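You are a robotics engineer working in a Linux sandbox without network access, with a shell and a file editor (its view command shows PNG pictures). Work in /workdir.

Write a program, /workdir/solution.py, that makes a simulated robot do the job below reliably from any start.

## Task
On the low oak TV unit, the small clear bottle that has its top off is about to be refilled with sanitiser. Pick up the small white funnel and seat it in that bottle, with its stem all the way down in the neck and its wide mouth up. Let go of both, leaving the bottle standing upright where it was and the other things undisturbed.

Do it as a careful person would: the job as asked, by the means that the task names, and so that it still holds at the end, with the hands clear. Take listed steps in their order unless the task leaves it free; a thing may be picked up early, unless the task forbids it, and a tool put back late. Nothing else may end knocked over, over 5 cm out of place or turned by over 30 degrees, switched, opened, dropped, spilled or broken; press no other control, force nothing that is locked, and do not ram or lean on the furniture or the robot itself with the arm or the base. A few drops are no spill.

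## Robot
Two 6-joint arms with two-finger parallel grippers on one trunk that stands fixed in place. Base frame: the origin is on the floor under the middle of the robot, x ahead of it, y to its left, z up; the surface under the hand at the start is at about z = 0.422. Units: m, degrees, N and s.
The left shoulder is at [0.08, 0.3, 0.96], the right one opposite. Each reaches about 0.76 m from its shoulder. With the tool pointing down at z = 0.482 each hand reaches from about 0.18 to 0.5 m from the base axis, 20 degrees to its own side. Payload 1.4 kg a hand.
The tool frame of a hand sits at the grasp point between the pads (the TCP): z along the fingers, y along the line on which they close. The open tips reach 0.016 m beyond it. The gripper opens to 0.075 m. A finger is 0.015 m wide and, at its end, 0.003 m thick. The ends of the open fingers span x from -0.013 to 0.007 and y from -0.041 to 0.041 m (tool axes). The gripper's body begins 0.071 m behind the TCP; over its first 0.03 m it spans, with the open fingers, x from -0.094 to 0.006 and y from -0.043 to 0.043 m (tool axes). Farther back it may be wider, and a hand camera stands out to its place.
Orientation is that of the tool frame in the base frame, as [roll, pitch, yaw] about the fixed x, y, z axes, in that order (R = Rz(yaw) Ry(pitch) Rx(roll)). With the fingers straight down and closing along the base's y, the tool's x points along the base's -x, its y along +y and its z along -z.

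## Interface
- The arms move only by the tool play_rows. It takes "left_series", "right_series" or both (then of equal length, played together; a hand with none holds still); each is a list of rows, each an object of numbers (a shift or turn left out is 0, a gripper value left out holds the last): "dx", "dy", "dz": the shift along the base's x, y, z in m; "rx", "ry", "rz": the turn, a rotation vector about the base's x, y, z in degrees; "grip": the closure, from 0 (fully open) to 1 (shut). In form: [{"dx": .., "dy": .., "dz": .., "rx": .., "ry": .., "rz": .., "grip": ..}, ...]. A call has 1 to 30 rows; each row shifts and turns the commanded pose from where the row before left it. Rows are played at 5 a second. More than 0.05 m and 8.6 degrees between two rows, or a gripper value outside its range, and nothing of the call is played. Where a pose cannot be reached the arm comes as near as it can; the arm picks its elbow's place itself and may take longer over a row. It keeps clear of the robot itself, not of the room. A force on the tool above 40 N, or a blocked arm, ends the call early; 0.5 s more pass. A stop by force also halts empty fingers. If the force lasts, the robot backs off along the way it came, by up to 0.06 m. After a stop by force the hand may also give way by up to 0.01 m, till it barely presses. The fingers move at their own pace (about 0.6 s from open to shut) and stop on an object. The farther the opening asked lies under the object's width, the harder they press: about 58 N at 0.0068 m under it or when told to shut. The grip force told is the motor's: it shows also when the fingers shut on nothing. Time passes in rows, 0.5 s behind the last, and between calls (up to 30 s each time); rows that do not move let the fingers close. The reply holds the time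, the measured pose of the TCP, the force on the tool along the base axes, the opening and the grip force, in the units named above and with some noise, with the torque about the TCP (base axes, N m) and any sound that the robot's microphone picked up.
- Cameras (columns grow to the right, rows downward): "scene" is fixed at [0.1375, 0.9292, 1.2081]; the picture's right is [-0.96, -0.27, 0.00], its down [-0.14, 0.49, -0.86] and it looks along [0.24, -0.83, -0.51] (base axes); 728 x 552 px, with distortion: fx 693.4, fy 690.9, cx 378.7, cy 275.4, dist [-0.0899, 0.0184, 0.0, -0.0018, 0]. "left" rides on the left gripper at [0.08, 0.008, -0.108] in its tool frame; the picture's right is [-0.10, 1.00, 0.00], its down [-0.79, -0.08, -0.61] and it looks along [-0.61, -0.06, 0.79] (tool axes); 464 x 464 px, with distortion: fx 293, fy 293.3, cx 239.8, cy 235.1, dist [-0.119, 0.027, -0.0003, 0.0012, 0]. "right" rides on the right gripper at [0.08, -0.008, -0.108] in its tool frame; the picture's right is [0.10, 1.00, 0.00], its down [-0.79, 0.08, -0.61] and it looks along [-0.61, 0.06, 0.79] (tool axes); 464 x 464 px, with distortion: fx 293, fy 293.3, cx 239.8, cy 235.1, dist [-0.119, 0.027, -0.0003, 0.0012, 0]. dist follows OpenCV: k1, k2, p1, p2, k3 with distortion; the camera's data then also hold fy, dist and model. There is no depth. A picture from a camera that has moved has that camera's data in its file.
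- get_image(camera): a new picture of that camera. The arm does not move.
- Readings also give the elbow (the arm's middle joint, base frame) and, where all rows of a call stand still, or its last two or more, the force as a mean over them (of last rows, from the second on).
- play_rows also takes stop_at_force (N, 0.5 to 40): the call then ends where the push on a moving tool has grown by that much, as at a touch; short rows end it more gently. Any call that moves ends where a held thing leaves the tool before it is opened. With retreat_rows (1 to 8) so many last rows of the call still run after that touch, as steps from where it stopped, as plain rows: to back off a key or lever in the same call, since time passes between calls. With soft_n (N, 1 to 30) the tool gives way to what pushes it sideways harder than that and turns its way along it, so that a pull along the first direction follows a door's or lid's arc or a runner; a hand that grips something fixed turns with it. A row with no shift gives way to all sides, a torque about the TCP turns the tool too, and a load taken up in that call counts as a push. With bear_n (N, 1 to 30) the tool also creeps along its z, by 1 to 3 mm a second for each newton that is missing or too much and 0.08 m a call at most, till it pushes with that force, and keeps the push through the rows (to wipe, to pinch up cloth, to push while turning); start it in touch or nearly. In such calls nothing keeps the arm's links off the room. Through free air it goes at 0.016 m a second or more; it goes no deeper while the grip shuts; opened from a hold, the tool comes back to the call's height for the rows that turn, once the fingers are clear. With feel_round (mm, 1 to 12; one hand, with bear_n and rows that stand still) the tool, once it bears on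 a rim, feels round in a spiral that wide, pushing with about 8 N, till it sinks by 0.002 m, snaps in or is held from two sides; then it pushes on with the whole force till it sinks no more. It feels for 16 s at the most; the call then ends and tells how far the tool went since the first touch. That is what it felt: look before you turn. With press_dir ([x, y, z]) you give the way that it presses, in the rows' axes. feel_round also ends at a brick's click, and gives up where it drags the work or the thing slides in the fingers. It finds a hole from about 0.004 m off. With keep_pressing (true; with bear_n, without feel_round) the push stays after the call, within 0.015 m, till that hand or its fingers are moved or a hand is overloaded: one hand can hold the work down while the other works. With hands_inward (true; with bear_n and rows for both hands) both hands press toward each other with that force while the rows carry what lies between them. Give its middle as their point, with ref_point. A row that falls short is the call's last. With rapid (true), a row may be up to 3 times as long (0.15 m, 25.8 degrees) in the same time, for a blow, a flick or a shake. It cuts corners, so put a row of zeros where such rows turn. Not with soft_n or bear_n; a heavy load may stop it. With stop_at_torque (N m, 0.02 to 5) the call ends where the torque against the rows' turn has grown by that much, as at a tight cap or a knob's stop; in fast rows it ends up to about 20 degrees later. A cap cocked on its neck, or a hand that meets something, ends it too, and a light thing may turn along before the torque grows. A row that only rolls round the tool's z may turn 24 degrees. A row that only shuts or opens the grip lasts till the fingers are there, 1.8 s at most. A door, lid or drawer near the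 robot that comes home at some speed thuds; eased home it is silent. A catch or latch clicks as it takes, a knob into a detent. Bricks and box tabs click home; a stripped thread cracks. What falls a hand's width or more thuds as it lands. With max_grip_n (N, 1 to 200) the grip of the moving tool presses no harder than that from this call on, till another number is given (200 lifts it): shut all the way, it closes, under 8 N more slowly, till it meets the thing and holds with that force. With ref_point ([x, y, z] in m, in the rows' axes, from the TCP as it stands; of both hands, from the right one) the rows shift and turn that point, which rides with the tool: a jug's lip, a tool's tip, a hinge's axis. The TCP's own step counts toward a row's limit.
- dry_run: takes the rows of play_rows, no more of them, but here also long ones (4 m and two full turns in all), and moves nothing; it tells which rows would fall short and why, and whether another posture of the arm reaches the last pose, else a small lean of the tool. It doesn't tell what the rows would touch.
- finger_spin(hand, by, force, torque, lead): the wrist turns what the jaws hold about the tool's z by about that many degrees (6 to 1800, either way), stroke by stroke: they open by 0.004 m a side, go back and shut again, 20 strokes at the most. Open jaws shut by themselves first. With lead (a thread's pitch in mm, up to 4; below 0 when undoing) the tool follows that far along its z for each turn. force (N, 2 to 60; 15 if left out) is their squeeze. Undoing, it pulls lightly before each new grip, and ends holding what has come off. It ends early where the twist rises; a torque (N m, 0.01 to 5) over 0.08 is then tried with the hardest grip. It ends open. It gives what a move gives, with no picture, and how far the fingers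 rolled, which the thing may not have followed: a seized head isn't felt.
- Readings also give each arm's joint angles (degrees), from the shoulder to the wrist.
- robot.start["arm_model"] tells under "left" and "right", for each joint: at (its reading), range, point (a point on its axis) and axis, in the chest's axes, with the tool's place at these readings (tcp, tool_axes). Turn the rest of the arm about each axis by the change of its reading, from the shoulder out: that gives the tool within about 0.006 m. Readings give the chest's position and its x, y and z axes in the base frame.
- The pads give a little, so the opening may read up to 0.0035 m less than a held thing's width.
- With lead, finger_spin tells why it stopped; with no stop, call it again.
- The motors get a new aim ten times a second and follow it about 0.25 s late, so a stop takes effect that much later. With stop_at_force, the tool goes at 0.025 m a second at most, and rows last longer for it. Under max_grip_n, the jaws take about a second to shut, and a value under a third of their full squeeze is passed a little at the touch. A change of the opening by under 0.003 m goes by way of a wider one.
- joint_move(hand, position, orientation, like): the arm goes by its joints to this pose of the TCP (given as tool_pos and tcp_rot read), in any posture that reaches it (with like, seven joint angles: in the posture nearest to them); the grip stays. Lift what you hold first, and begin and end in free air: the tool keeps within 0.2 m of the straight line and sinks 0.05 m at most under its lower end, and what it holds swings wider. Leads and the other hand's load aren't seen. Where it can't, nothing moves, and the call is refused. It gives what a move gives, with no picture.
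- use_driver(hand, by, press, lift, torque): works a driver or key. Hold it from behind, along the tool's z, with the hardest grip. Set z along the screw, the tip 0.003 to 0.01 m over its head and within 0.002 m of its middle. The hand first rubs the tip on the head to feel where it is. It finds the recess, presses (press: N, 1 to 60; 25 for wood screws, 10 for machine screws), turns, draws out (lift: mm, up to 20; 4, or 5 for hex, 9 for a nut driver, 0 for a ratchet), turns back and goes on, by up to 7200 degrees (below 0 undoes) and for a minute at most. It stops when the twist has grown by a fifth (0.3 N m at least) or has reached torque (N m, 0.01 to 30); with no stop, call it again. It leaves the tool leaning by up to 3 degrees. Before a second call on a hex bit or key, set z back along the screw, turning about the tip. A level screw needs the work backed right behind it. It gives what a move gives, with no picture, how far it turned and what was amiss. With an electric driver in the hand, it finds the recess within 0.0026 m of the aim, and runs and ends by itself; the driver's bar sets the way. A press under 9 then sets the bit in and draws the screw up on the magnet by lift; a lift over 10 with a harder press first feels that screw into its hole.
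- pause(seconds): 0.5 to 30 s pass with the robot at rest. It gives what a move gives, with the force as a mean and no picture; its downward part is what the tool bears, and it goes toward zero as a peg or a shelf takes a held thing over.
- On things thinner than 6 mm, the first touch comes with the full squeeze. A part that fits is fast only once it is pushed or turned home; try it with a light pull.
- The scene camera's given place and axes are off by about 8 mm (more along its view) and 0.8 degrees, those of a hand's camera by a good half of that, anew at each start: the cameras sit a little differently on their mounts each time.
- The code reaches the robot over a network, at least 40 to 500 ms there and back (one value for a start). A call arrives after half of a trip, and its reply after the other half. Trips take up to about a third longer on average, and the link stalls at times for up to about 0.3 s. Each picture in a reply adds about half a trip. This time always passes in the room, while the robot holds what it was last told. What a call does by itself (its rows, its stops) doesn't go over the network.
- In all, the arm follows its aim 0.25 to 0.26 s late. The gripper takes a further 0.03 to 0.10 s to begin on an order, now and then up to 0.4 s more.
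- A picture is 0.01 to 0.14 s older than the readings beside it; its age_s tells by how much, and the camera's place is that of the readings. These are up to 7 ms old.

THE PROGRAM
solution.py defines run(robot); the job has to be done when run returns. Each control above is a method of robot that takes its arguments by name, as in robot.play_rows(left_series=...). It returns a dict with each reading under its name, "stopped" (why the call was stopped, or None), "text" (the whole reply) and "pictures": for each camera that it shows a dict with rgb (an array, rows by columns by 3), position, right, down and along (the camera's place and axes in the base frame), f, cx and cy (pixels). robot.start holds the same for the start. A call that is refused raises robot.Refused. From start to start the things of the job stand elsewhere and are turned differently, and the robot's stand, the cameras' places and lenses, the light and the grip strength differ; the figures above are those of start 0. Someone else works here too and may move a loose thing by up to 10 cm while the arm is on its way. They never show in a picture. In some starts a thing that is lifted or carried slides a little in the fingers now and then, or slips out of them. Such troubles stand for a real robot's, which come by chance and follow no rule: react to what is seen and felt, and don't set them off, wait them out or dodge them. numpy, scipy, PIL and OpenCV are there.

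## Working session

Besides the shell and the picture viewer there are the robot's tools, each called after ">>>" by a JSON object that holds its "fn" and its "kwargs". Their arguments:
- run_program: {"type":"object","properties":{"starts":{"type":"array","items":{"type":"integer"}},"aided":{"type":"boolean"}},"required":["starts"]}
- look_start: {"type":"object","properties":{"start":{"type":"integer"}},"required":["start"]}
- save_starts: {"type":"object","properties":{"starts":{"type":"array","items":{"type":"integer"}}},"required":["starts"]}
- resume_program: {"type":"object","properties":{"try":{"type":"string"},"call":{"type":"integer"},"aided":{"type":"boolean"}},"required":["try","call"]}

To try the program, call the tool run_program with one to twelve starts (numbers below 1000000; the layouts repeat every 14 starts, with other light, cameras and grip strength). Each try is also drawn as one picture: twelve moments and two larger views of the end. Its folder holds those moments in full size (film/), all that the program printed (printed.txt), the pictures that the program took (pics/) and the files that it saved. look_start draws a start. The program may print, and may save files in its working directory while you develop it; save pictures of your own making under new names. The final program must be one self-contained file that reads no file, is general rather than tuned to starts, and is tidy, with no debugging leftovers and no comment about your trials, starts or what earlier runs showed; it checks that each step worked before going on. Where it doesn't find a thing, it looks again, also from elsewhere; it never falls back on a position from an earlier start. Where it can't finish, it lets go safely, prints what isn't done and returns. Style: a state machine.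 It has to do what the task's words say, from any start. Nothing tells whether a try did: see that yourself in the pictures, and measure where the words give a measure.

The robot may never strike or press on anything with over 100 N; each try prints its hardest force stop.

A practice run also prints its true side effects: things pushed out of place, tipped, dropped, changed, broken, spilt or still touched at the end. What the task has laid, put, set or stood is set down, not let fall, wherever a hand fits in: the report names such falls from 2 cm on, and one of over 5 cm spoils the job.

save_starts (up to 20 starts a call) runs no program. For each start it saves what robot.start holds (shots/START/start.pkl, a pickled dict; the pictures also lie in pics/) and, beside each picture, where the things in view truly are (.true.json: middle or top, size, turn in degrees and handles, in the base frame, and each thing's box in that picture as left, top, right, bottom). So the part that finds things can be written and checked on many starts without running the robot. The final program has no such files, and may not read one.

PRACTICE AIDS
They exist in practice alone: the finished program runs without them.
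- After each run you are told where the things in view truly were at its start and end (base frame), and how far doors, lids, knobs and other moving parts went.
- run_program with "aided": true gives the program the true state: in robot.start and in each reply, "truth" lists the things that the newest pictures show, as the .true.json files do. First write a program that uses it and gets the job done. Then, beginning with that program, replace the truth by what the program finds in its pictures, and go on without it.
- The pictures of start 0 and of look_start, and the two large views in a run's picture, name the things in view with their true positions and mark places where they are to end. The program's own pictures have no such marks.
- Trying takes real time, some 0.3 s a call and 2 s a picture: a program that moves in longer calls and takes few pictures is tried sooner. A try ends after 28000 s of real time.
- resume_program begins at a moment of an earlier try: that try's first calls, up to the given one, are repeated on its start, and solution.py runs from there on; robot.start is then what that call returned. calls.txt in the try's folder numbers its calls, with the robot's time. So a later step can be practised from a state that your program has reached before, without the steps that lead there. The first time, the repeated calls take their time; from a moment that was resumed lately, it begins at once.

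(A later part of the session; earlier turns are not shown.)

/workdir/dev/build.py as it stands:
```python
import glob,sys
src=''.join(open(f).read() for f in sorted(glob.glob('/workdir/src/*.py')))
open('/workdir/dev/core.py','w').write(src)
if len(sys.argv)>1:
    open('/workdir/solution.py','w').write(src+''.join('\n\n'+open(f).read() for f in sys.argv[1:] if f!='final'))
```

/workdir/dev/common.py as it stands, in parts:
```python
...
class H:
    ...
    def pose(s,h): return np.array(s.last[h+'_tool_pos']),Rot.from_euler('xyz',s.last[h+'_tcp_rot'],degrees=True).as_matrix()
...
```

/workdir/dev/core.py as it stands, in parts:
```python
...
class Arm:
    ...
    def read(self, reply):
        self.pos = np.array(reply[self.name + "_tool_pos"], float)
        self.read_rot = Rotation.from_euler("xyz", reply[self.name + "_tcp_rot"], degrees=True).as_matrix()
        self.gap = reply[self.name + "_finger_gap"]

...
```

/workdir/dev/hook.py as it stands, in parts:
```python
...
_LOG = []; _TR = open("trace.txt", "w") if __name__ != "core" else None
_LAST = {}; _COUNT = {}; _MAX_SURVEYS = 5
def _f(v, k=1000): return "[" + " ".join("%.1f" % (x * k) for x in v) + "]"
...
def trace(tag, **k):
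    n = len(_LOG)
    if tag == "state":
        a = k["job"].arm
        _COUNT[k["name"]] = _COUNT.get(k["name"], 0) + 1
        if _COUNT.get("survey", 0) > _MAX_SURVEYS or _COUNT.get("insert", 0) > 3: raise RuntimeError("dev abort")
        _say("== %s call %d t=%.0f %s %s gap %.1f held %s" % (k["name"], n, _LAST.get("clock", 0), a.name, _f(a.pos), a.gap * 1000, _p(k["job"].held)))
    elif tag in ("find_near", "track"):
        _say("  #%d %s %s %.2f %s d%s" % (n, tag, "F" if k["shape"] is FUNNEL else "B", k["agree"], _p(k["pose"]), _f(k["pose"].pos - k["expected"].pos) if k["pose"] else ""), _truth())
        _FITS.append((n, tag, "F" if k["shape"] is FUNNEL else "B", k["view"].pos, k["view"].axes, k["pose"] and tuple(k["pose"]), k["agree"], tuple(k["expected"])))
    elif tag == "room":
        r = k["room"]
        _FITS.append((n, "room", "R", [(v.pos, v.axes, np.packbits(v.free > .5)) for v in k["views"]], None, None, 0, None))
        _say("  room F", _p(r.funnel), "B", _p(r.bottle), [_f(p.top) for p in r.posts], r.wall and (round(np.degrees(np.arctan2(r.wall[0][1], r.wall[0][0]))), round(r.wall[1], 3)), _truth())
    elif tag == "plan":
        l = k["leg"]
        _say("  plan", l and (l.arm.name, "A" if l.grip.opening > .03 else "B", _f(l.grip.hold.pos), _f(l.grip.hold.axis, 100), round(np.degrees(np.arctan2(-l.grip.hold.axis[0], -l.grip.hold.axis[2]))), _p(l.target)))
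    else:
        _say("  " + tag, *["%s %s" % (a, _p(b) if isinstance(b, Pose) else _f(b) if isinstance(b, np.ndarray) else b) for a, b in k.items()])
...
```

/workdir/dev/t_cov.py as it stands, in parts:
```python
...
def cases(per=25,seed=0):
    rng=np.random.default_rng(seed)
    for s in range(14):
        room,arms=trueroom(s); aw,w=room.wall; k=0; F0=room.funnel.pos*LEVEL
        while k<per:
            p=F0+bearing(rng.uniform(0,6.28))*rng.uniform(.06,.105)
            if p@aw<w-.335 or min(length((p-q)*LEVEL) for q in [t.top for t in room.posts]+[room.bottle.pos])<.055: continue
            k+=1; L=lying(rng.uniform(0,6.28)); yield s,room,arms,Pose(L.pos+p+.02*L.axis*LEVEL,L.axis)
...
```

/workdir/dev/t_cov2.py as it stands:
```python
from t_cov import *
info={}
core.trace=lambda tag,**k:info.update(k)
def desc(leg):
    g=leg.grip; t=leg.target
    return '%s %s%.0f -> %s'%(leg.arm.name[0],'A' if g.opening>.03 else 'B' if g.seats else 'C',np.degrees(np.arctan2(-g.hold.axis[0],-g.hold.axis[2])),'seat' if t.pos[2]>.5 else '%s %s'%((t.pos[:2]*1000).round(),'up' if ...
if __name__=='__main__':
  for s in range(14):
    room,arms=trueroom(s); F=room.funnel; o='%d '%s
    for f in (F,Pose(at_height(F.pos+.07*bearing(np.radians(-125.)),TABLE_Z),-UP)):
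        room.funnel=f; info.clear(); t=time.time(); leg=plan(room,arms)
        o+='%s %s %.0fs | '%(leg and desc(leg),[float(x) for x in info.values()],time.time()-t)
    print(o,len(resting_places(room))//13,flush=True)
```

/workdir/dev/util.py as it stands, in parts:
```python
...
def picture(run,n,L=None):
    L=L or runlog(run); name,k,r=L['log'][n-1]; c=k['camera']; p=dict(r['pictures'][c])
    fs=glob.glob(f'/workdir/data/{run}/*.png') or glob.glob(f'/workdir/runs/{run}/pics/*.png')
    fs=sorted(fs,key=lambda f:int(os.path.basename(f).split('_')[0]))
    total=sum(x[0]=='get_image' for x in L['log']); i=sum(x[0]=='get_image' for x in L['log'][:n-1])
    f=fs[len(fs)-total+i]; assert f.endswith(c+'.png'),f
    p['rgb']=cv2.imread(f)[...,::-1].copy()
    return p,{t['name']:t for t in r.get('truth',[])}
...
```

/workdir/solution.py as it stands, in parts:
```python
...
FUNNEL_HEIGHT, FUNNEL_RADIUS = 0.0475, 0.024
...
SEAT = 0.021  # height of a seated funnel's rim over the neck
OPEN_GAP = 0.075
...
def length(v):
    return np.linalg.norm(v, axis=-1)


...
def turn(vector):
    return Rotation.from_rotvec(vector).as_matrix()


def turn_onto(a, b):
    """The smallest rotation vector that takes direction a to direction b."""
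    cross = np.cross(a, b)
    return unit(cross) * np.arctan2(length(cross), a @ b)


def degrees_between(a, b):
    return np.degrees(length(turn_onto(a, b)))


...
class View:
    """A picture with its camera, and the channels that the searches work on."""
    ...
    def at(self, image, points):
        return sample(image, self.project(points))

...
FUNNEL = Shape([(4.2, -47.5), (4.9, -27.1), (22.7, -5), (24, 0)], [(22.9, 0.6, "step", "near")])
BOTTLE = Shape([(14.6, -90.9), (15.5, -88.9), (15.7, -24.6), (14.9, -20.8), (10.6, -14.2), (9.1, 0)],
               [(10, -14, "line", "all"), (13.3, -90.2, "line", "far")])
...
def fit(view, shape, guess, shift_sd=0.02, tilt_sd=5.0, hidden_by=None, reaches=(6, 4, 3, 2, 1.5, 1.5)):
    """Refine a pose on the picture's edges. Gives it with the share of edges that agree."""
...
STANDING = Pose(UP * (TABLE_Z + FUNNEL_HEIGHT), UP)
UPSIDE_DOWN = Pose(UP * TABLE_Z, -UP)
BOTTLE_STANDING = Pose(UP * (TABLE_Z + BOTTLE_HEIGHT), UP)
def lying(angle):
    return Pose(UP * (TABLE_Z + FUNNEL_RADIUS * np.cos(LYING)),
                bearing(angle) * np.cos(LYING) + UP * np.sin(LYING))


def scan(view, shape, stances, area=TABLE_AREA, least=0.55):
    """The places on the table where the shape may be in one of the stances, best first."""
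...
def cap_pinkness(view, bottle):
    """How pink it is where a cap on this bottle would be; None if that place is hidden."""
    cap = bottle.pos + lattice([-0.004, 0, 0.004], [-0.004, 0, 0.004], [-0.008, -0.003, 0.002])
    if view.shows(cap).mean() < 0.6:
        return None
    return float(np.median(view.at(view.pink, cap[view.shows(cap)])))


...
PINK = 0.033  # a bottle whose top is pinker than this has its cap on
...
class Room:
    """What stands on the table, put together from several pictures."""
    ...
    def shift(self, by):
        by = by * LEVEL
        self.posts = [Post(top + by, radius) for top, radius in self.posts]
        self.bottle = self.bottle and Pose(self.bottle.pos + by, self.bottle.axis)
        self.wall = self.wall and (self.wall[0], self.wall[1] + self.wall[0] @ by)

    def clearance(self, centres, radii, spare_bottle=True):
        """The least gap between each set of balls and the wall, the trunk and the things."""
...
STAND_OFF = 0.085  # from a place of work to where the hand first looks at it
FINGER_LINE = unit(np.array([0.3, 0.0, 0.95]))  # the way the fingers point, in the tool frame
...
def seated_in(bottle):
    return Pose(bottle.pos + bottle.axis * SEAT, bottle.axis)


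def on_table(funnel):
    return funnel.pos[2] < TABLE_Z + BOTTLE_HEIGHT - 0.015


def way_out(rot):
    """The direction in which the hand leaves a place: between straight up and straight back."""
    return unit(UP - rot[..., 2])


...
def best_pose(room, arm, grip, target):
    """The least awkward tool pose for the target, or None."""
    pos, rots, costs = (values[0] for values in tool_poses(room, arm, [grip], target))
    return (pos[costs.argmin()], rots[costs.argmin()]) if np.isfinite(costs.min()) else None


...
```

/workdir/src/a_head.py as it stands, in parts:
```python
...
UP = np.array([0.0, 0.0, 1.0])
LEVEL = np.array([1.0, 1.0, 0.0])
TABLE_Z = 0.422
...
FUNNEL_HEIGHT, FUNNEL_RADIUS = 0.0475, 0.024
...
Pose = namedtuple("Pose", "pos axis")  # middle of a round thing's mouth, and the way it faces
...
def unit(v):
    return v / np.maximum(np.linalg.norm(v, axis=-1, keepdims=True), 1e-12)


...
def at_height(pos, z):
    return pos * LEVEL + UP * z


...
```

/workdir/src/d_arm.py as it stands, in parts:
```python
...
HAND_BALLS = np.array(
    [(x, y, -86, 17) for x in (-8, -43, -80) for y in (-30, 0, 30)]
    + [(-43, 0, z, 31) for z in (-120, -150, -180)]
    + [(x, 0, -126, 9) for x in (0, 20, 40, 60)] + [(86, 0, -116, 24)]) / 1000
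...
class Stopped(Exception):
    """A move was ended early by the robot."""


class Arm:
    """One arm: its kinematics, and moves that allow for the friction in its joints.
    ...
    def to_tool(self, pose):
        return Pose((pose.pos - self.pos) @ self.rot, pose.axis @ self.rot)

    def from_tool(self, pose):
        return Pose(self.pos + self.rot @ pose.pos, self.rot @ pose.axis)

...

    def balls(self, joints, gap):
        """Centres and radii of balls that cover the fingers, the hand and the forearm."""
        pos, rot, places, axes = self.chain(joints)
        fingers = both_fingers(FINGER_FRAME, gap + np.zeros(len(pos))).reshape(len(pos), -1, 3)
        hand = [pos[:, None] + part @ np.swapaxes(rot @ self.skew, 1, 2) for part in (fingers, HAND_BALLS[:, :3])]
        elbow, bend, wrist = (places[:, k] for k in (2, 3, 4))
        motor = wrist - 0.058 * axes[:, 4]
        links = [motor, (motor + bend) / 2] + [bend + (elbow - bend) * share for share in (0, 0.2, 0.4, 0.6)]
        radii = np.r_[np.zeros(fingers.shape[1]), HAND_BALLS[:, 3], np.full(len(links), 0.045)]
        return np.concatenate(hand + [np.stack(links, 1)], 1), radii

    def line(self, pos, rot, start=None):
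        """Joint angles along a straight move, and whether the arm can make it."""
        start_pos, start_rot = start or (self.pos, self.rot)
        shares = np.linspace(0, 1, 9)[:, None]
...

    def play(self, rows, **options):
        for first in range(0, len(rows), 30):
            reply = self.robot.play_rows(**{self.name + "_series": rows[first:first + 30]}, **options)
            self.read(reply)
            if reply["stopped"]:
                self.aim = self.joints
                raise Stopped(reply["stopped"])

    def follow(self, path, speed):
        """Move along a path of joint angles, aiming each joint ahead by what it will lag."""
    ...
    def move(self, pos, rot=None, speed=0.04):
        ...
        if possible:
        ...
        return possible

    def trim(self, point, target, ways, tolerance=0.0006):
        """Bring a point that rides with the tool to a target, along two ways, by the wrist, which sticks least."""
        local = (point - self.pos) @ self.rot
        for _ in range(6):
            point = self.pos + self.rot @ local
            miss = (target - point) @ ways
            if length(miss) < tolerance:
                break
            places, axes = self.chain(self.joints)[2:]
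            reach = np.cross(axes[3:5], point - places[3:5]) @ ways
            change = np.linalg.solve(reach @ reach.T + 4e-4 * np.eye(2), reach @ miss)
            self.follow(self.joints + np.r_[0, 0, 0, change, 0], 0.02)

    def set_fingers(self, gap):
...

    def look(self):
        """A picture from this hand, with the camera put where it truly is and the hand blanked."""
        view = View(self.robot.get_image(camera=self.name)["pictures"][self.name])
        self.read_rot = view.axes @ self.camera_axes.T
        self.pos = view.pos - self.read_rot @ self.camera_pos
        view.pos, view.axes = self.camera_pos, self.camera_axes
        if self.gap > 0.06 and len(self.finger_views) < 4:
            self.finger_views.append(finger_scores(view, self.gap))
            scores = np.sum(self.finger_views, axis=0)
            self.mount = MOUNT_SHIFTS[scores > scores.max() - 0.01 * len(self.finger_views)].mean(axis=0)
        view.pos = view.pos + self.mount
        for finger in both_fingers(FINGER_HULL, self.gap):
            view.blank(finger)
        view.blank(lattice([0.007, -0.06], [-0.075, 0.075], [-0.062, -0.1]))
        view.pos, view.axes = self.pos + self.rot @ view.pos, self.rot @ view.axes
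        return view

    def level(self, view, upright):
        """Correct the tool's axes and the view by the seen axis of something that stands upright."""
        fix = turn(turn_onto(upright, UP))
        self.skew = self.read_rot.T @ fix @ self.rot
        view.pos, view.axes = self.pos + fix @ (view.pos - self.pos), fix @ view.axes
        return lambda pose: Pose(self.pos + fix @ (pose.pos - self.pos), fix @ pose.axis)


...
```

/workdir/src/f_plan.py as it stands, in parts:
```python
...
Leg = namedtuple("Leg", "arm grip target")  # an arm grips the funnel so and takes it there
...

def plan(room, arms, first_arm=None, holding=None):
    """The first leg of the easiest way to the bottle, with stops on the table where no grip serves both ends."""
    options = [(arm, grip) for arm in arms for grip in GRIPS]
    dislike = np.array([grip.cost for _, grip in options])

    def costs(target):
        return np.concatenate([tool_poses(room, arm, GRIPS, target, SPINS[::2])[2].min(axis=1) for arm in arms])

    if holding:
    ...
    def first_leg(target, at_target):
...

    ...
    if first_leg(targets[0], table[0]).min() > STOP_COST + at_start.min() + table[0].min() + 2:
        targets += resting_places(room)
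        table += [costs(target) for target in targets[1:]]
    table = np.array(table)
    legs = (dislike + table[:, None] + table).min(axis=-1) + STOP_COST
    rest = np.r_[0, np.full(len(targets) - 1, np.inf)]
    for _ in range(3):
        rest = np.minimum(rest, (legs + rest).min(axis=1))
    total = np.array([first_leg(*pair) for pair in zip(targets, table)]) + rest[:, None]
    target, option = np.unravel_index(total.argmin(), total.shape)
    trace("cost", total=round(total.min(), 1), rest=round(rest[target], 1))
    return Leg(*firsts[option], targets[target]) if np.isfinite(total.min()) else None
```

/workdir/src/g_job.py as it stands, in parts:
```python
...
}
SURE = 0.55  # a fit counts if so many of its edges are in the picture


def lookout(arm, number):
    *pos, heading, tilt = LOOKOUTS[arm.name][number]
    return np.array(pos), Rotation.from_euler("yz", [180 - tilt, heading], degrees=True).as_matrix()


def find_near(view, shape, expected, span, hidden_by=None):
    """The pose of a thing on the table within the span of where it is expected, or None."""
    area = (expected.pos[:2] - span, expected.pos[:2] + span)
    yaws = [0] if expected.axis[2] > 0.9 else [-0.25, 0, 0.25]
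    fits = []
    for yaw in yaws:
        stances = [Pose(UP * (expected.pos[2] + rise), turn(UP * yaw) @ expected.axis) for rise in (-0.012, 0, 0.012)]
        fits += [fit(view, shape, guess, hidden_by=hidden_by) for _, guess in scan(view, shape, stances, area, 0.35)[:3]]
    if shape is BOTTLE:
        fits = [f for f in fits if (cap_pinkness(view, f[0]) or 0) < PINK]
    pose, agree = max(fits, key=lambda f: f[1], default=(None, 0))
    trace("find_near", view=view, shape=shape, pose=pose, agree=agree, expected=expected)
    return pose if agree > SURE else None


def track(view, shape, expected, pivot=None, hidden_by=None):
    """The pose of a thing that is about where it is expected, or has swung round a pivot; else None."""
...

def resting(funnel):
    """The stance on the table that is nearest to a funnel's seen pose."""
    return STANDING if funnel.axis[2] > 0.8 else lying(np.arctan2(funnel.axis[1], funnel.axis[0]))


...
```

```bash
cd /workdir && python3 - <<'E'
p='src/f_plan.py'; s=open(p).read()
a=s.index('    total = np.array([first_leg')
s=s[:a]+'''    ends = list(zip(targets, table, rest))
    if not holding.seats if holding else room.funnel.axis[2] < 0:
        ends += [(tipped(place), costs(tipped(place)), cost) for place, _, cost in ends if place.axis[2] < 0.8]
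    total = np.array([first_leg(target, at_target) + cost for target, at_target, cost in ends])
    end, option = np.unravel_index(total.argmin(), total.shape)
    trace("cost", total=round(total.min(), 1), rest=round(ends[end][2], 1))
    return Leg(*firsts[option], ends[end][0]) if np.isfinite(total.min()) else None
'''
s=s.replace('''def plan(room''','''def tipped(place):
    """The funnel on its rim, turned up just so far that it will roll over into the lying pose."""
    dip = np.radians(18)
    return Pose(at_height(place.pos, TABLE_Z + FUNNEL_RADIUS * np.cos(dip)),
                unit(place.axis * LEVEL) * np.cos(dip) - UP * np.sin(dip))


def plan(room''')
open(p,'w').write(s)
E
python3 dev/build.py; cd dev; python3 t_cov2.py | cut -d'|' -f2 | paste - - ; cat > t_cov3.py <<'E'
from t_cov2 import *
out=[]
for s,room,arms,F in cases(7,1):
    room.funnel=F; info.clear(); leg=plan(room,arms); out.append([s,info.get('total',-1),info.get('rest',-1)])
    if out[-1][1]>45: print(s,(F.pos*1000).round(),round(np.degrees(np.arctan2(F.axis[1],F.axis[0]))),leg and desc(leg),out[-1][1:],flush=True)
out=np.array(out); print('nopick',(out[:,1]<0).mean(),'inf',np.isinf(out[:,1]).mean(),'direct',(out[:,2]==0).mean(),np.percentile(out[out[:,1]>=0,1],[25,50,75,90]))
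E
python3 t_cov3.py
```

```text
 l C-128 -> [470.  51.] -120 [20.2, 15.3] 5s 	 l C-128 -> [470.  51.] -120 [19.0, 14.1] 7s 
 l C-128 -> [445.  26.] -120 [22.4, 17.7] 9s 	 r C148 -> [371. -48.] 30 [28.4, 15.6] 7s 
 l C-128 -> [470.  51.] -120 [21.0, 16.1] 3s 	 l C-128 -> [478.  72.] 60 [21.3, 16.5] 9s 
 l C-128 -> [460.  40.] -120 [18.9, 14.1] 6s 	 l C-128 -> [396. -23.] -120 [20.3, 15.5] 5s 
 l C-128 -> [435.  15.] -120 [22.5, 17.8] 9s 	 l C-128 -> [407. -13.] 30 [28.9, 16.5] 3s 
 l C-128 -> [445. -45.] -120 [19.5, 14.6] 6s 	 l C-128 -> [470.  51.] -120 [23.7, 18.8] 8s 
 l C-128 -> [485.  64.] -120 [27.0, 14.8] 7s 	 l C-128 -> [457. -35.] -120 [25.5, 20.1] 5s 
nopick 0.35714285714285715 inf 0.0 direct 0.40816326530612246 [ 4.7  9.5 21.5 27.5]
```

```bash
cd /workdir && python3 - <<'E'
p='src/d_arm.py'; s=open(p).read()
s=s.replace('''            reply = self.robot.play_rows(**{self.name + "_series": rows[first:first + 30]}, **options)
''','''            try:
                reply = self.robot.play_rows(**{self.name + "_series": rows[first:first + 30]}, **options)
            except self.robot.Refused as refusal:
                self.aim = self.joints
                raise Stopped(str(refusal)) from refusal
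''')
s=s.replace('"""A move was ended early by the robot."""','"""A move was refused or ended early by the robot."""')
s=s.replace('''tolerance=0.0006):''','''tolerance=0.0007):''').replace('''        for _ in range(6):
            point = self.pos''','''        for _ in range(5):
            point = self.pos''')
s=s.replace('''    def look(self):''','''    def holds_something(self):
        self.play([{"dx": 0.0}] * 5)
        return self.gap > 0.0015

    def look(self):''')
s=s.replace('''    def level(self, view, upright):
        """Correct the tool's axes and the view by the seen axis of something that stands upright."""
        fix = turn(turn_onto(upright, UP))
''','''    def level(self, view, seen, true=UP):
        """Correct the tool's axes and the view by a seen direction whose true one is known."""
        fix = turn(turn_onto(seen, true)) if degrees_between(seen, true) < 10 else np.eye(3)
''')
open(p,'w').write(s)

p='src/g_job.py'; s=open(p).read()
s=s.replace('''SURE = 0.55  # a fit counts if so many of its edges are in the picture
''','''SURE = 0.55  # a fit counts if so many of its edges are in the picture
FULL_DEPTH = FUNNEL_HEIGHT - SEAT  # of a seated funnel's tip in the neck
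AIM_OFF = (0.0, -0.0012, 0.0012)  # tried in turn along the line of sight, where the camera is least sure
MOST_STATES = 90
''')
s=s.replace('''yaws = [0] if expected.axis[2] > 0.9''','''yaws = [0] if abs(expected.axis[2]) > 0.9''')
s=s.replace('''        fits = [f for f in fits if (cap_pinkness(view, f[0]) or 0) < PINK]
''','''        fits = [f for f in fits if (cap_pinkness(view, f[0]) or 1) < PINK]
''')
a=s.index('def resting(funnel)')
s=s[:a]+'''def settled(funnel):
    """The funnel in the nearest of the ways in which it can rest on the table."""
    x, y, z = funnel.axis
    stance = STANDING if z > 0.8 else UPSIDE_DOWN if z < -0.5 else lying(np.arctan2(y, x))
    return Pose(funnel.pos * LEVEL + stance.pos, stance.axis)


def is_seated(funnel, bottle):
    offset = funnel.pos - bottle.pos
    beside = length(offset - funnel.axis * (offset @ funnel.axis))
    return offset @ bottle.axis < SEAT + 0.006 and beside < 0.008 and degrees_between(funnel.axis, bottle.axis) < 15


class Job:
    """The state machine. Each state is a method that gives the next state."""

    def __init__(self, robot):
        self.robot = robot
        self.arms = [Arm(robot, "left"), Arm(robot, "right")]
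        self.arm = self.arms[0]  # the one at work
        self.room = None
        self.leg = None
        self.funnel = None  # its pose as the working hand saw it before gripping it
        self.held = None  # its pose in the tool frame while it is gripped
        self.gripped_at = None  # the tool's pose when it gripped
        self.doubted = None  # where the funnel was mapped when the hand last found it elsewhere
        self.dead_ends = 0  # times in a row that no plan was found
        self.missed_entries = 0
        self.outcome = "Not done: the funnel is not seated in the bottle."

    def run(self):
        state = self.survey
        for count in range(MOST_STATES + 3):
            trace("state", name=state.__name__, job=self)
            try:
                state = state() if count < MOST_STATES else self.give_up()
            except Stopped:
                trace("stopped", why=_tb.format_exc()[-200:])
                state = self.recover
            if state is None:
                break
        print(self.outcome)

    # ------------------------------------------------------------ moves

    def travel(self, arm, pos, rot):
        """Go up, across and down, as low as the things on the table allow."""
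        options = []
        for height in (0.61, 0.66, 0.72, 0.78):
            start, end = (at_height(p, max(p[2], height)) for p in (arm.pos, pos))
            rise, can_rise = arm.line(start, arm.rot)
            sink, can_sink = arm.line(pos, rot, (end, rot))
            across = np.linspace(rise[-1], sink[0], 20)
            gap = self.room.clearance(*arm.balls(across, OPEN_GAP, self.held)).min() if self.room else height - 0.78
            options.append((can_rise and can_sink, min(gap, 0.035), -height, np.vstack([rise, across, sink])))
        arm.follow(max(options, key=lambda option: option[:3])[3], 0.08 if self.held else 0.12)

    def stand_off(self, pos, rot):
        self.travel(self.arm, pos + STAND_OFF * way_out(rot), rot)

    def park(self, arm):
        self.travel(arm, *lookout(arm, 0))

    def bring(self, hold, target, offset):
        """Move straight till the hold is at the target plus the offset, unless that takes a large turn."""
        arm = self.arm
        fix = turn_onto(arm.rot @ hold.axis, target.axis)
        rot = turn(fix) @ arm.rot
        return length(fix) < np.radians(12) and arm.move(target.pos + offset - rot @ hold.pos, rot)

    def back_off(self):
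        arm = self.arm
        arm.move(arm.pos + (0.035 * UP if self.held else -0.022 * arm.rot @ FINGER_LINE))
        arm.move(arm.pos + 0.06 * way_out(arm.rot))

    def let_go(self):
        self.held = None
        self.arm.set_fingers(self.leg.grip.opening if self.leg else OPEN_GAP)
        self.back_off()
        self.arm.set_fingers(OPEN_GAP)

    def lower_stem(self, depth, neck):
        return self.arm.move(self.arm.pos + (neck - self.stem()) * LEVEL - UP * (depth - self.depth()), speed=0.015)

    def centre_stem(self, neck):
        self.arm.trim(self.stem(), neck, np.eye(3)[:, :2])

    # ------------------------------------------------------------ sights

    def see_held(self, view):
        """Measure anew how the funnel sits in the fingers."""
        funnel = track(view, FUNNEL, self.arm.from_tool(self.held), pivot=self.arm.pos)
        if funnel:
            self.held = self.arm.to_tool(funnel)
        return funnel

    def see_neck(self):
        """Measure funnel and bottle in one picture; tells whether both were found."""
        view = self.arm.look()
        funnel = self.see_held(view)
        bottle = funnel and track(view, BOTTLE, self.room.bottle, hidden_by=funnel)
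        self.room.bottle = bottle or self.room.bottle
        trace("neck", depth=round(self.depth() * 1000, 1), miss=self.stem() - self.room.bottle.pos)
        return bool(bottle)

    def note_funnel(self, view, funnel):
        """Keep the funnel's pose, and square the hand's axes by the way it rests on the table."""
        if on_table(funnel):
            funnel = self.arm.level(view, funnel.axis, settled(funnel).axis)(funnel)
        self.funnel, self.room.funnel = funnel, settled(funnel) if on_table(funnel) else funnel

    def depth(self):
        """How far the held funnel's tip is below the top of the neck."""
        return FUNNEL_HEIGHT - (self.arm.from_tool(self.held).pos - self.room.bottle.pos)[2]

    def stem(self):
        """The point of the held funnel's stem that is nearest to the top of the neck."""
        funnel = self.arm.from_tool(self.held)
        return funnel.pos - funnel.axis * (FUNNEL_HEIGHT - max(self.depth(), 0))

    def neck(self):
        """The point that the stem is aimed at."""
        sight = unit((self.room.bottle.pos - self.arm.pos - self.arm.rot @ self.arm.camera_pos) * LEVEL)
        return self.room.bottle.pos + sight * AIM_OFF[self.missed_entries % len(AIM_OFF)]

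    # ------------------------------------------------------------ states

    def survey(self):
        """Look over the table from both hands and the fixed camera."""
        arms = sorted(self.arms, key=lambda arm: arm is not self.arm)
        views = []
        for number in range(2 + min(self.dead_ends, 1)):
            for arm in arms:
                self.travel(arm, *lookout(arm, number))
                views.append(arm.look())
                level_by_bottles(arm, views[-1])
                if number:
                    self.park(arm)
        views.append(View(self.robot.get_image(camera="scene")["pictures"]["scene"]))
        self.room = Room(views)
        trace("room", room=self.room, views=views)
        return self.choose

    def choose(self):
        """Plan the next leg: which hand, which grip, and where to."""
        room = self.room
        missing = [name for name, thing in (("funnel", room.funnel), ("open bottle", room.bottle), ("wall", room.wall))
                   if not thing]
        holding = (self.arm, self.leg.grip._replace(hold=self.held)) if self.held else ()
        leg = None if missing else plan(room, self.arms, *holding)
        trace("plan", leg=leg)
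        if not leg:
            why = f"the {missing[0]} was not found" if missing else "no hand can take it there"
            self.outcome = f"Not done: the funnel is not seated in the bottle, as {why}."
            self.dead_ends += 1
            return self.give_up if self.dead_ends > 3 else self.put_back if self.held else self.survey
        self.leg, self.dead_ends = leg, 0
        if leg.arm is not self.arm:
            self.park(self.arm)
            self.arm = leg.arm
        return self.carry if self.held else self.approach

    def approach(self):
        """Bring the open hand near the funnel and find it from there."""
        arm, room = self.arm, self.room
        mapped = room.funnel
        self.stand_off(*best_pose(room, arm, self.leg.grip, mapped))
        view = arm.look()
        funnel = find_near(view, FUNNEL, mapped, 0.05)
        if not funnel:
            return self.survey
        self.note_funnel(view, funnel)
        confirmed = self.doubted is not None and length(mapped.pos - self.doubted) < 0.015
        if length((room.funnel.pos - mapped.pos) * LEVEL) > 0.025 and not confirmed:
            self.doubted = mapped.pos
            return self.survey
        room.shift(room.funnel.pos - mapped.pos)
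        return self.reach

    def reach(self):
        """Bring the fingers round the funnel, looking on the way."""
        arm, room = self.arm, self.room
        leg = plan(room, self.arms, arm)
        trace("plan", leg=leg)
        if not leg:
            return self.choose
        self.leg = leg
        pos, rot = best_pose(room, arm, leg.grip, room.funnel)
        self.stand_off(pos, rot)
        arm.set_fingers(leg.grip.opening)
        for offset in (STAND_OFF * way_out(rot), 0.05 * way_out(rot), -0.022 * rot @ FINGER_LINE, 0 * UP):
            moved = self.bring(leg.grip.hold, self.funnel, offset)
            view = arm.look()
            funnel = moved and track(view, FUNNEL, self.funnel)
            if not funnel:
                self.let_go()
                return self.survey
            self.note_funnel(view, funnel)
        return self.grip

    def grip(self):
        """Centre the fingers on the funnel, close them lightly, lift it and see that it comes along."""
        arm, hold = self.arm, self.leg.grip.hold
        for _ in range(3):
            miss = arm.to_tool(self.funnel).pos - hold.pos
            trace("grip", miss=miss)
            if np.all(np.abs(miss) < [0.0025, 0.001, 0.003]):
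                break
            if abs(miss[2]) > 0.003:
                arm.move(arm.pos + arm.rot @ miss, speed=0.02)
            arm.trim(arm.from_tool(hold).pos, self.funnel.pos, arm.rot[:, :2])
            self.funnel = track(arm.look(), FUNNEL, self.funnel) or self.funnel
        self.held, self.gripped_at = arm.to_tool(self.funnel), (arm.pos, arm.rot)
        arm.set_fingers(0.0)
        trace("shut", gap=arm.gap)
        if not arm.holds_something():
            return self.recover
        arm.move(arm.pos + UP * 0.02)
        if not self.see_held(arm.look()) or length(self.held.pos - hold.pos) > 0.014:
            arm.move(self.gripped_at[0])
            self.let_go()
            return self.survey
        return self.carry

    def carry(self):
        """Take the funnel to just before its target, and look at both from there."""
        arm, room = self.arm, self.room
        target = self.leg.target if on_table(self.leg.target) else seated_in(room.bottle)
        goal = best_pose(room, arm, self.leg.grip._replace(hold=self.held), target)
        if goal is None:
            return self.choose
        self.stand_off(*goal)
        view = arm.look()
        funnel = self.see_held(view)
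        if not funnel:
            return self.put_back if arm.holds_something() else self.recover
        if on_table(target):
            level_by_bottles(arm, view)
            return self.set_down
        bottle = find_near(view, BOTTLE, room.bottle, 0.045, hidden_by=funnel)
        if not bottle:
            return self.put_back
        bottle = arm.level(view, bottle.axis)(bottle)
        elsewhere = length((bottle.pos - room.bottle.pos) * LEVEL) > 0.025
        room.bottle = bottle
        return self.choose if elsewhere else self.align

    def align(self):
        """Hold the funnel upright with its tip just over the middle of the neck."""
        for depth in (-0.03, -0.014):
            if not (self.bring(self.held, seated_in(self.room.bottle), UP * (FULL_DEPTH - depth)) and self.see_neck()):
                return self.recover
        for depth in (-0.007, -0.002):
            if not self.lower_stem(depth, self.neck()):
                return self.recover
            for _ in range(3):
                self.centre_stem(self.neck())
                if not self.see_neck() or degrees_between(self.arm.rot @ self.held.axis, UP) > 6:
                    return self.recover
                if length((self.stem() - self.neck()) * LEVEL) < (0.0013 if depth > -0.005 else 0.002):
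                    break
            else:
                return self.recover
        return self.insert

    def insert(self):
        """Lower the stem down the neck, seeing at each step that it is inside, and let go at the bottom."""
        neck, last = self.neck(), FULL_DEPTH - 0.0015
        for depth in (0.006, 0.013, last, last, last):
            if not (self.lower_stem(depth, neck) and self.see_neck()):
                break
            if self.depth() < 0.0025 or length((self.stem() - self.room.bottle.pos) * LEVEL) > 0.005:
                break
            if self.depth() > last - 0.002 and length((self.room.bottle.pos - neck) * LEVEL) < 0.004:
                self.let_go()
                return self.check
            self.centre_stem(neck)
        self.missed_entries += 1
        return self.recover

    def set_down(self):
        """Put the funnel on the table, for a new grip or for the other hand."""
        reading_error = (self.funnel.pos - self.room.funnel.pos)[2]
        for height in (0.03, 0.01, -0.001):
            if not (self.bring(self.held, self.leg.target, UP * (reading_error + height)) and self.see_held(self.arm.look())):
                return self.recover
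        self.let_go()
        return self.survey

    def put_back(self):
        """Put the funnel down where it was picked up, to look again with empty hands."""
        pos, rot = self.gripped_at
        self.stand_off(pos, rot)
        for offset in (0.02 * UP, 0 * UP):
            self.arm.move(pos + offset, rot)
        self.let_go()
        return self.survey

    def check(self):
        """See, from up to three places, that the funnel sits deep and upright in the standing bottle."""
        arm, room = self.arm, self.room
        room.funnel = None
        for _ in range(3):
            view = arm.look()
            bottle = find_near(view, BOTTLE, room.bottle, 0.03, hidden_by=seated_in(room.bottle))
            funnel = bottle and track(view, FUNNEL, seated_in(bottle), pivot=bottle.pos)
            trace("check", funnel=funnel, bottle=bottle)
            if funnel and is_seated(funnel, bottle) and degrees_between(bottle.axis, UP) < 8:
                return self.finish
            room.funnel = funnel or room.funnel
            arm.move(arm.pos + 0.02 * way_out(arm.rot))
        return self.choose if room.funnel else self.survey

    def recover(self):
        """Get clear after a stop or a failed step, and go on with or without the funnel."""
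        if self.held and self.arm.holds_something():
            self.back_off()
            return self.choose
        over_bottle = self.held and length((self.arm.pos - self.room.bottle.pos) * LEVEL) < 0.05
        self.let_go()
        return self.check if over_bottle else self.survey

    def finish(self):
        self.outcome = "Done: the funnel is seated in the bottle."
        self.park(self.arm)

    def give_up(self):
        if self.held:
            self.put_back()
        self.park(self.arm)


def run(robot):
    Job(robot).run()
'''
s=s.replace('''def settled(funnel):''','''def level_by_bottles(arm, view):
    """Square a hand's axes and its view by the small bottles in the picture."""
    guesses = [pose for _, pose in scan(view, BOTTLE, [BOTTLE_STANDING])[:3]]
    fits = [fit(view, BOTTLE, guess, reaches=(3, 2, 1.5, 1.5)) for guess in guesses]
    axes = [pose.axis for pose, agree in fits if agree > 0.5 and degrees_between(pose.axis, UP) < 9]
    arm.level(view, unit(sum(axes, 0.5 * UP)))


def settled(funnel):''')
open(p,'w').write(s)

p='src/d_arm.py'; s=open(p).read()
s=s.replace('''    def balls(self, joints, gap):
        """Centres and radii of balls that cover the fingers, the hand and the forearm."""''','''    def balls(self, joints, gap, held=None):
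        """Centres and radii of balls that cover the fingers, the hand, a held funnel and the forearm."""''')
s=s.replace('''        hand = [pos[:, None] + part @ np.swapaxes(rot @ self.skew, 1, 2) for part in (fingers, HAND_BALLS[:, :3])]
''','''        solid = np.vstack([HAND_BALLS] + ([np.r_[held.pos - 0.018 * held.axis, 0.03]] if held else []))
        hand = [pos[:, None] + part @ np.swapaxes(rot @ self.skew, 1, 2) for part in (fingers, solid[:, :3])]
''').replace('HAND_BALLS[:, 3], np.full','solid[:, 3], np.full')
open(p,'w').write(s)
p='dev/hook.py'; s=open(p).read()
s=s.replace('_MAX_SURVEYS = 5','_MAX_SURVEYS = 7').replace('_COUNT.get("insert", 0) > 3','_COUNT.get("align", 0) > 6').replace('"A" if l.grip.opening > .03 else "B"','"A" if l.grip.opening > .03 else "B" if l.grip.seats else "C"')
s=s.replace('''_FITS.append((n, tag, "F" if k["shape"] is FUNNEL else "B", k["view"].pos, k["view"].axes, k["pose"] and tuple(k["pose"]), k["agree"], tuple(k["expected"])))''','''_FITS.append((n, tag, "F" if k["shape"] is FUNNEL else "B", k["view"].pos, k["view"].axes, k["pose"] and tuple(k["pose"]), k["agree"], tuple(k["expected"]), np.packbits(k["view"].free > .5)))''')
open(p,'w').write(s)
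E
python3 dev/build.py dev/hook.py && python3 -m py_compile solution.py
cat > dev/sum.sh <<'E'
#!/bin/bash
# one line of states per try
bash /workdir/dev/keep.sh
for d in /workdir/runs/$1_start*; do echo -n "$(basename $d): "; grep -E "^==|^  plan|Error|stopped|cpu" $d/trace.txt | sed -E "s/^== ([a-z_]+) call ([0-9]+).*/\1/; s/^  plan \('(.)[a-z]*', '(.)', '[^']*', '[^']*', (-?[0-9]+), '\[[^ ]* [^ ]* (...).*/(\1\2\3>\4)/; s/^  plan None/(none)/" | tr '\n' ' '; grep "^==" $d/trace.txt | tail -1 | grep -o "t=[0-9]*"; done
E
```

```text
(no output)
```

>>> {"fn": "run_program", "kwargs": {"starts": [13,6,10,3,9,11], "aided": true}}

```text
start 13: the program ran to its end; ended at 138 s after 72 calls; force stops 0; side effects: none; picture: runs/009_start13/film.png
truly, at the start (base frame, m): small funnel middle [0.504, 0.022, 0.445], turned 142.0 degrees; small white-topped spray bottle middle [0.639, -0.097, 0.467], turned -24.0 degrees; large black pump head middle [0.444, -0.193, 0.654], slid to -0.0 (shut 0.0, open 0.014); large black pump top middle [0.441, -0.199, 0.531], turned 165.0 degrees; large black-topped pump bottle middle [0.441, -0.199, 0.52], turned 165.0 degrees; small pink pump middle [0.6, -0.04, 0.533], slid to -0.0 (shut 0.0, open 0.006); pink pump top middle [0.596, -0.037, 0.474], turned -41.0 degrees; pink spray button middle [0.658, 0.022, 0.533], slid to -0.0 (shut 0.0, open 0.005); clear spray cover middle [0.658, 0.022, 0.529], turned -35.0 degrees; small pink-topped lotion bottle middle [0.596, -0.037, 0.467], turned -41.0 degrees; pink spray top middle [0.658, 0.022, 0.475], turned -35.0 degrees
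truly, at the end (base frame, m): small funnel middle [0.639, -0.098, 0.515], turned 153.0 degrees; small white-topped spray bottle middle [0.639, -0.098, 0.467], turned -24.0 degrees; large black pump head middle [0.444, -0.193, 0.654], slid to -0.0 (shut 0.0, open 0.014); large black pump top middle [0.441, -0.199, 0.531], turned 165.0 degrees; large black-topped pump bottle middle [0.441, -0.199, 0.52], turned 165.0 degrees
truly, parts that move: large black pump head slides from 0 (shut) to 14 (open) mm: -0 at the start, -0 to -0 on the way, -0 at the end; small pink pump slides from 0 (shut) to 6 (open) mm: -0 at the start, -0 to -0 on the way, -0 at the end; pink spray button slides from 0 (shut) to 5 (open) mm: -0 at the start, -0 to -0 on the way, -0 at the end; white spray button slides from 0 (shut) to 5 (open) mm: -0 at the start, -0 to -0 on the way, -0 at the end
Done: the funnel is seated in the bottle.

start 6: the program ran to its end; ended at 251 s after 130 calls; force stops 0; side effects: none; picture: runs/009_start6/film.png
truly, at the start (base frame, m): small funnel middle [0.473, 0.064, 0.445], turned 59.0 degrees; small white-topped spray bottle middle [0.414, -0.107, 0.467], turned -81.0 degrees; large black pump head middle [0.373, -0.193, 0.654], slid to -0.0 (shut 0.0, open 0.014); large black pump top middle [0.37, -0.199, 0.531], turned 165.0 degrees; large black-topped pump bottle middle [0.37, -0.199, 0.52], turned 165.0 degrees; small pink pump middle [0.529, -0.04, 0.533], slid to -0.0 (shut 0.0, open 0.006); pink pump top middle [0.525, -0.037, 0.474], turned -41.0 degrees; pink spray button middle [0.587, 0.022, 0.533], slid to -0.0 (shut 0.0, open 0.005); clear spray cover middle [0.587, 0.022, 0.529], turned -35.0 degrees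; small pink-topped lotion bottle middle [0.525, -0.037, 0.467], turned -41.0 degrees; pink spray top middle [0.587, 0.022, 0.475], turned -35.0 degrees; small pink-topped spray bottle middle [0.587, 0.022, 0.467], turned -35.0 degrees
truly, at the end (base frame, m): small funnel middle [0.414, -0.107, 0.515], turned -8.0 degrees; small white-topped spray bottle middle [0.414, -0.107, 0.467], turned -81.0 degrees; large black pump head middle [0.373, -0.193, 0.654], slid to -0.0 (shut 0.0, open 0.014); large black pump top middle [0.37, -0.199, 0.531], turned 165.0 degrees; large black-topped pump bottle middle [0.37, -0.199, 0.52], turned 165.0 degrees; small pink pump middle [0.529, -0.04, 0.533], slid to -0.0 (shut 0.0, open 0.006)
truly, parts that move: large black pump head slides from 0 (shut) to 14 (open) mm: -0 at the start, -0 to -0 on the way, -0 at the end; small pink pump slides from 0 (shut) to 6 (open) mm: -0 at the start, -0 to -0 on the way, -0 at the end; pink spray button slides from 0 (shut) to 5 (open) mm: -0 at the start, -0 to -0 on the way, -0 at the end; white spray button slides from 0 (shut) to 5 (open) mm: -0 at the start, -0 to -0 on the way, -0 at the end
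Done: the funnel is seated in the bottle.

start 10: the program ran to its end; ended at 123 s after 64 calls; force stops 0; side effects: none; picture: runs/009_start10/film.png
truly, at the start (base frame, m): small funnel middle [0.545, 0.07, 0.445], turned 173.0 degrees; small white-topped spray bottle middle [0.452, -0.163, 0.467], turned 140.0 degrees; large black pump head middle [0.409, -0.229, 0.654], slid to -0.0 (shut 0.0, open 0.014); large black pump top middle [0.405, -0.234, 0.531], turned 165.0 degrees; large black-topped pump bottle middle [0.405, -0.234, 0.52], turned 165.0 degrees; small pink pump middle [0.565, -0.075, 0.533], slid to -0.0 (shut 0.0, open 0.006); pink spray button middle [0.623, -0.014, 0.533], slid to -0.0 (shut 0.0, open 0.005); clear spray cover middle [0.623, -0.014, 0.529], turned -35.0 degrees; pink pump top middle [0.561, -0.072, 0.474], turned -41.0 degrees; pink spray top middle [0.623, -0.014, 0.475], turned -35.0 degrees; small pink-topped spray bottle middle [0.623, -0.014, 0.467], turned -35.0 degrees; small pink-topped lotion bottle middle [0.561, -0.072, 0.467], turned -41.0 degrees; white spray button middle [0.725, 0.021, 0.432], slid to -0.0 (shut 0.0, open 0.005); clear spray cover middle [0.728, 0.018, 0.432], turned -135.0 degrees
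truly, at the end (base frame, m): small funnel middle [0.452, -0.163, 0.515], turned 149.0 degrees; small white-topped spray bottle middle [0.452, -0.163, 0.467], turned 140.0 degrees; large black pump head middle [0.409, -0.229, 0.654], slid to -0.0 (shut 0.0, open 0.014); large black pump top middle [0.405, -0.234, 0.531], turned 165.0 degrees; large black-topped pump bottle middle [0.405, -0.234, 0.52], turned 165.0 degrees
truly, parts that move: large black pump head slides from 0 (shut) to 14 (open) mm: -0 at the start, -0 to -0 on the way, -0 at the end; small pink pump slides from 0 (shut) to 6 (open) mm: -0 at the start, -0 to -0 on the way, -0 at the end; pink spray button slides from 0 (shut) to 5 (open) mm: -0 at the start, -0 to -0 on the way, -0 at the end; white spray button slides from 0 (shut) to 5 (open) mm: -0 at the start, -0 to -0 on the way, -0 at the end
Done: the funnel is seated in the bottle.

start 3: the program ran to its end; ended at 119 s after 60 calls; force stops 0; side effects: none; picture: runs/009_start3/film.png
truly, at the start (base frame, m): small funnel middle [0.511, -0.025, 0.445], turned -47.0 degrees; small white-topped spray bottle middle [0.435, 0.063, 0.467], turned -90.0 degrees; large black pump head middle [0.409, -0.158, 0.654], slid to -0.0 (shut 0.0, open 0.014); large black pump top middle [0.405, -0.163, 0.531], turned 165.0 degrees; large black-topped pump bottle middle [0.405, -0.163, 0.52], turned 165.0 degrees; small pink pump middle [0.565, -0.005, 0.533], slid to -0.0 (shut 0.0, open 0.006); pink pump top middle [0.561, -0.001, 0.474], turned -41.0 degrees; pink spray button middle [0.623, 0.057, 0.533], slid to -0.0 (shut 0.0, open 0.005); clear spray cover middle [0.623, 0.057, 0.529], turned -35.0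 degrees; pink spray top middle [0.623, 0.057, 0.475], turned -35.0 degrees; small pink-topped lotion bottle middle [0.561, -0.001, 0.467], turned -41.0 degrees; small pink-topped spray bottle middle [0.623, 0.057, 0.467], turned -35.0 degrees
truly, at the end (base frame, m): small funnel middle [0.436, 0.062, 0.515], turned -28.0 degrees; small white-topped spray bottle middle [0.436, 0.062, 0.467], turned -90.0 degrees; large black pump head middle [0.409, -0.158, 0.654], slid to -0.0 (shut 0.0, open 0.014); large black pump top middle [0.405, -0.163, 0.531], turned 165.0 degrees; large black-topped pump bottle middle [0.405, -0.163, 0.52], turned 165.0 degrees
truly, parts that move: large black pump head slides from 0 (shut) to 14 (open) mm: -0 at the start, -0 to -0 on the way, -0 at the end; small pink pump slides from 0 (shut) to 6 (open) mm: -0 at the start, -0 to -0 on the way, -0 at the end; pink spray button slides from 0 (shut) to 5 (open) mm: -0 at the start, -0 to -0 on the way, -0 at the end; white spray button slides from 0 (shut) to 5 (open) mm: -0 at the start, -0 to -0 on the way, -0 at the end
Done: the funnel is seated in the bottle.

start 9: the program ran to its end; ended at 147 s after 80 calls; force stops 0; side effects: none; picture: runs/009_start9/film.png
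truly, at the start (base frame, m): small funnel middle [0.56, 0.16, 0.445], turned -67.0 degrees; small white-topped spray bottle middle [0.477, 0.087, 0.467], turned 123.0 degrees; large black pump head middle [0.444, -0.123, 0.654], slid to -0.0 (shut 0.0, open 0.014); large black pump top middle [0.441, -0.128, 0.531], turned 165.0 degrees; large black-topped pump bottle middle [0.441, -0.128, 0.52], turned 165.0 degrees; small pink pump middle [0.6, 0.031, 0.533], slid to -0.0 (shut 0.0, open 0.006); pink pump top middle [0.596, 0.034, 0.474], turned -41.0 degrees; small pink-topped lotion bottle middle [0.596, 0.034, 0.467], turned -41.0 degrees; pink spray button middle [0.658, 0.092, 0.533], slid to -0.0 (shut 0.0, open 0.005); clear spray cover middle [0.658, 0.092, 0.529], turned -35.0 degrees
truly, at the end (base frame, m): small funnel middle [0.477, 0.087, 0.515], turned -41.0 degrees; small white-topped spray bottle middle [0.477, 0.087, 0.467], turned 123.0 degrees; large black pump head middle [0.444, -0.123, 0.654], slid to -0.0 (shut 0.0, open 0.014); large black pump top middle [0.441, -0.128, 0.531], turned 165.0 degrees; large black-topped pump bottle middle [0.441, -0.128, 0.52], turned 165.0 degrees
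truly, parts that move: large black pump head slides from 0 (shut) to 14 (open) mm: -0 at the start, -0 to -0 on the way, -0 at the end; small pink pump slides from 0 (shut) to 6 (open) mm: -0 at the start, -0 to -0 on the way, -0 at the end; pink spray button slides from 0 (shut) to 5 (open) mm: -0 at the start, -0 to -0 on the way, -0 at the end; white spray button slides from 0 (shut) to 5 (open) mm: -0 at the start, -0 to -0 on the way, -0 at the end
Done: the funnel is seated in the bottle.

start 11: the program ran to its end; ended at 278 s after 110 calls; force stops 0; side effects: none; picture: runs/009_start11/film.png
truly, at the start (base frame, m): small funnel middle [0.426, 0.028, 0.445], turned -70.0 degrees; small white-topped spray bottle middle [0.626, -0.129, 0.467], turned -176.0 degrees; large black pump head middle [0.409, -0.158, 0.654], slid to -0.0 (shut 0.0, open 0.014); large black pump top middle [0.405, -0.163, 0.531], turned 165.0 degrees; small pink pump middle [0.565, -0.005, 0.533], slid to -0.0 (shut 0.0, open 0.006); large black-topped pump bottle middle [0.405, -0.163, 0.52], turned 165.0 degrees; pink pump top middle [0.561, -0.001, 0.474], turned -41.0 degrees; pink spray button middle [0.623, 0.057, 0.533], slid to -0.0 (shut 0.0, open 0.005); clear spray cover middle [0.623, 0.057, 0.529], turned -35.0 degrees; pink spray top middle [0.623, 0.057, 0.475], turned -35.0 degrees; small pink-topped lotion bottle middle [0.561, -0.001, 0.467], turned -41.0 degrees; small pink-topped spray bottle middle [0.623, 0.057, 0.467], turned -35.0 degrees
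truly, at the end (base frame, m): small funnel middle [0.43, 0.022, 0.445], turned -90.0 degrees; small white-topped spray bottle middle [0.626, -0.129, 0.467], turned -176.0 degrees; large black pump head middle [0.409, -0.158, 0.654], slid to -0.0 (shut 0.0, open 0.014); large black pump top middle [0.405, -0.163, 0.531], turned 165.0 degrees; large black-topped pump bottle middle [0.405, -0.163, 0.52], turned 165.0 degrees
truly, parts that move: large black pump head slides from 0 (shut) to 14 (open) mm: -0 at the start, -0 to -0 on the way, -0 at the end; small pink pump slides from 0 (shut) to 6 (open) mm: -0 at the start, -0 to -0 on the way, -0 at the end; pink spray button slides from 0 (shut) to 5 (open) mm: -0 at the start, -0 to -0 on the way, -0 at the end; white spray button slides from 0 (shut) to 5 (open) mm: -0 at the start, -0 to -0 on the way, -0 at the end
^^
AttributeError: 'NoneType' object has no attribute 'pos'
```

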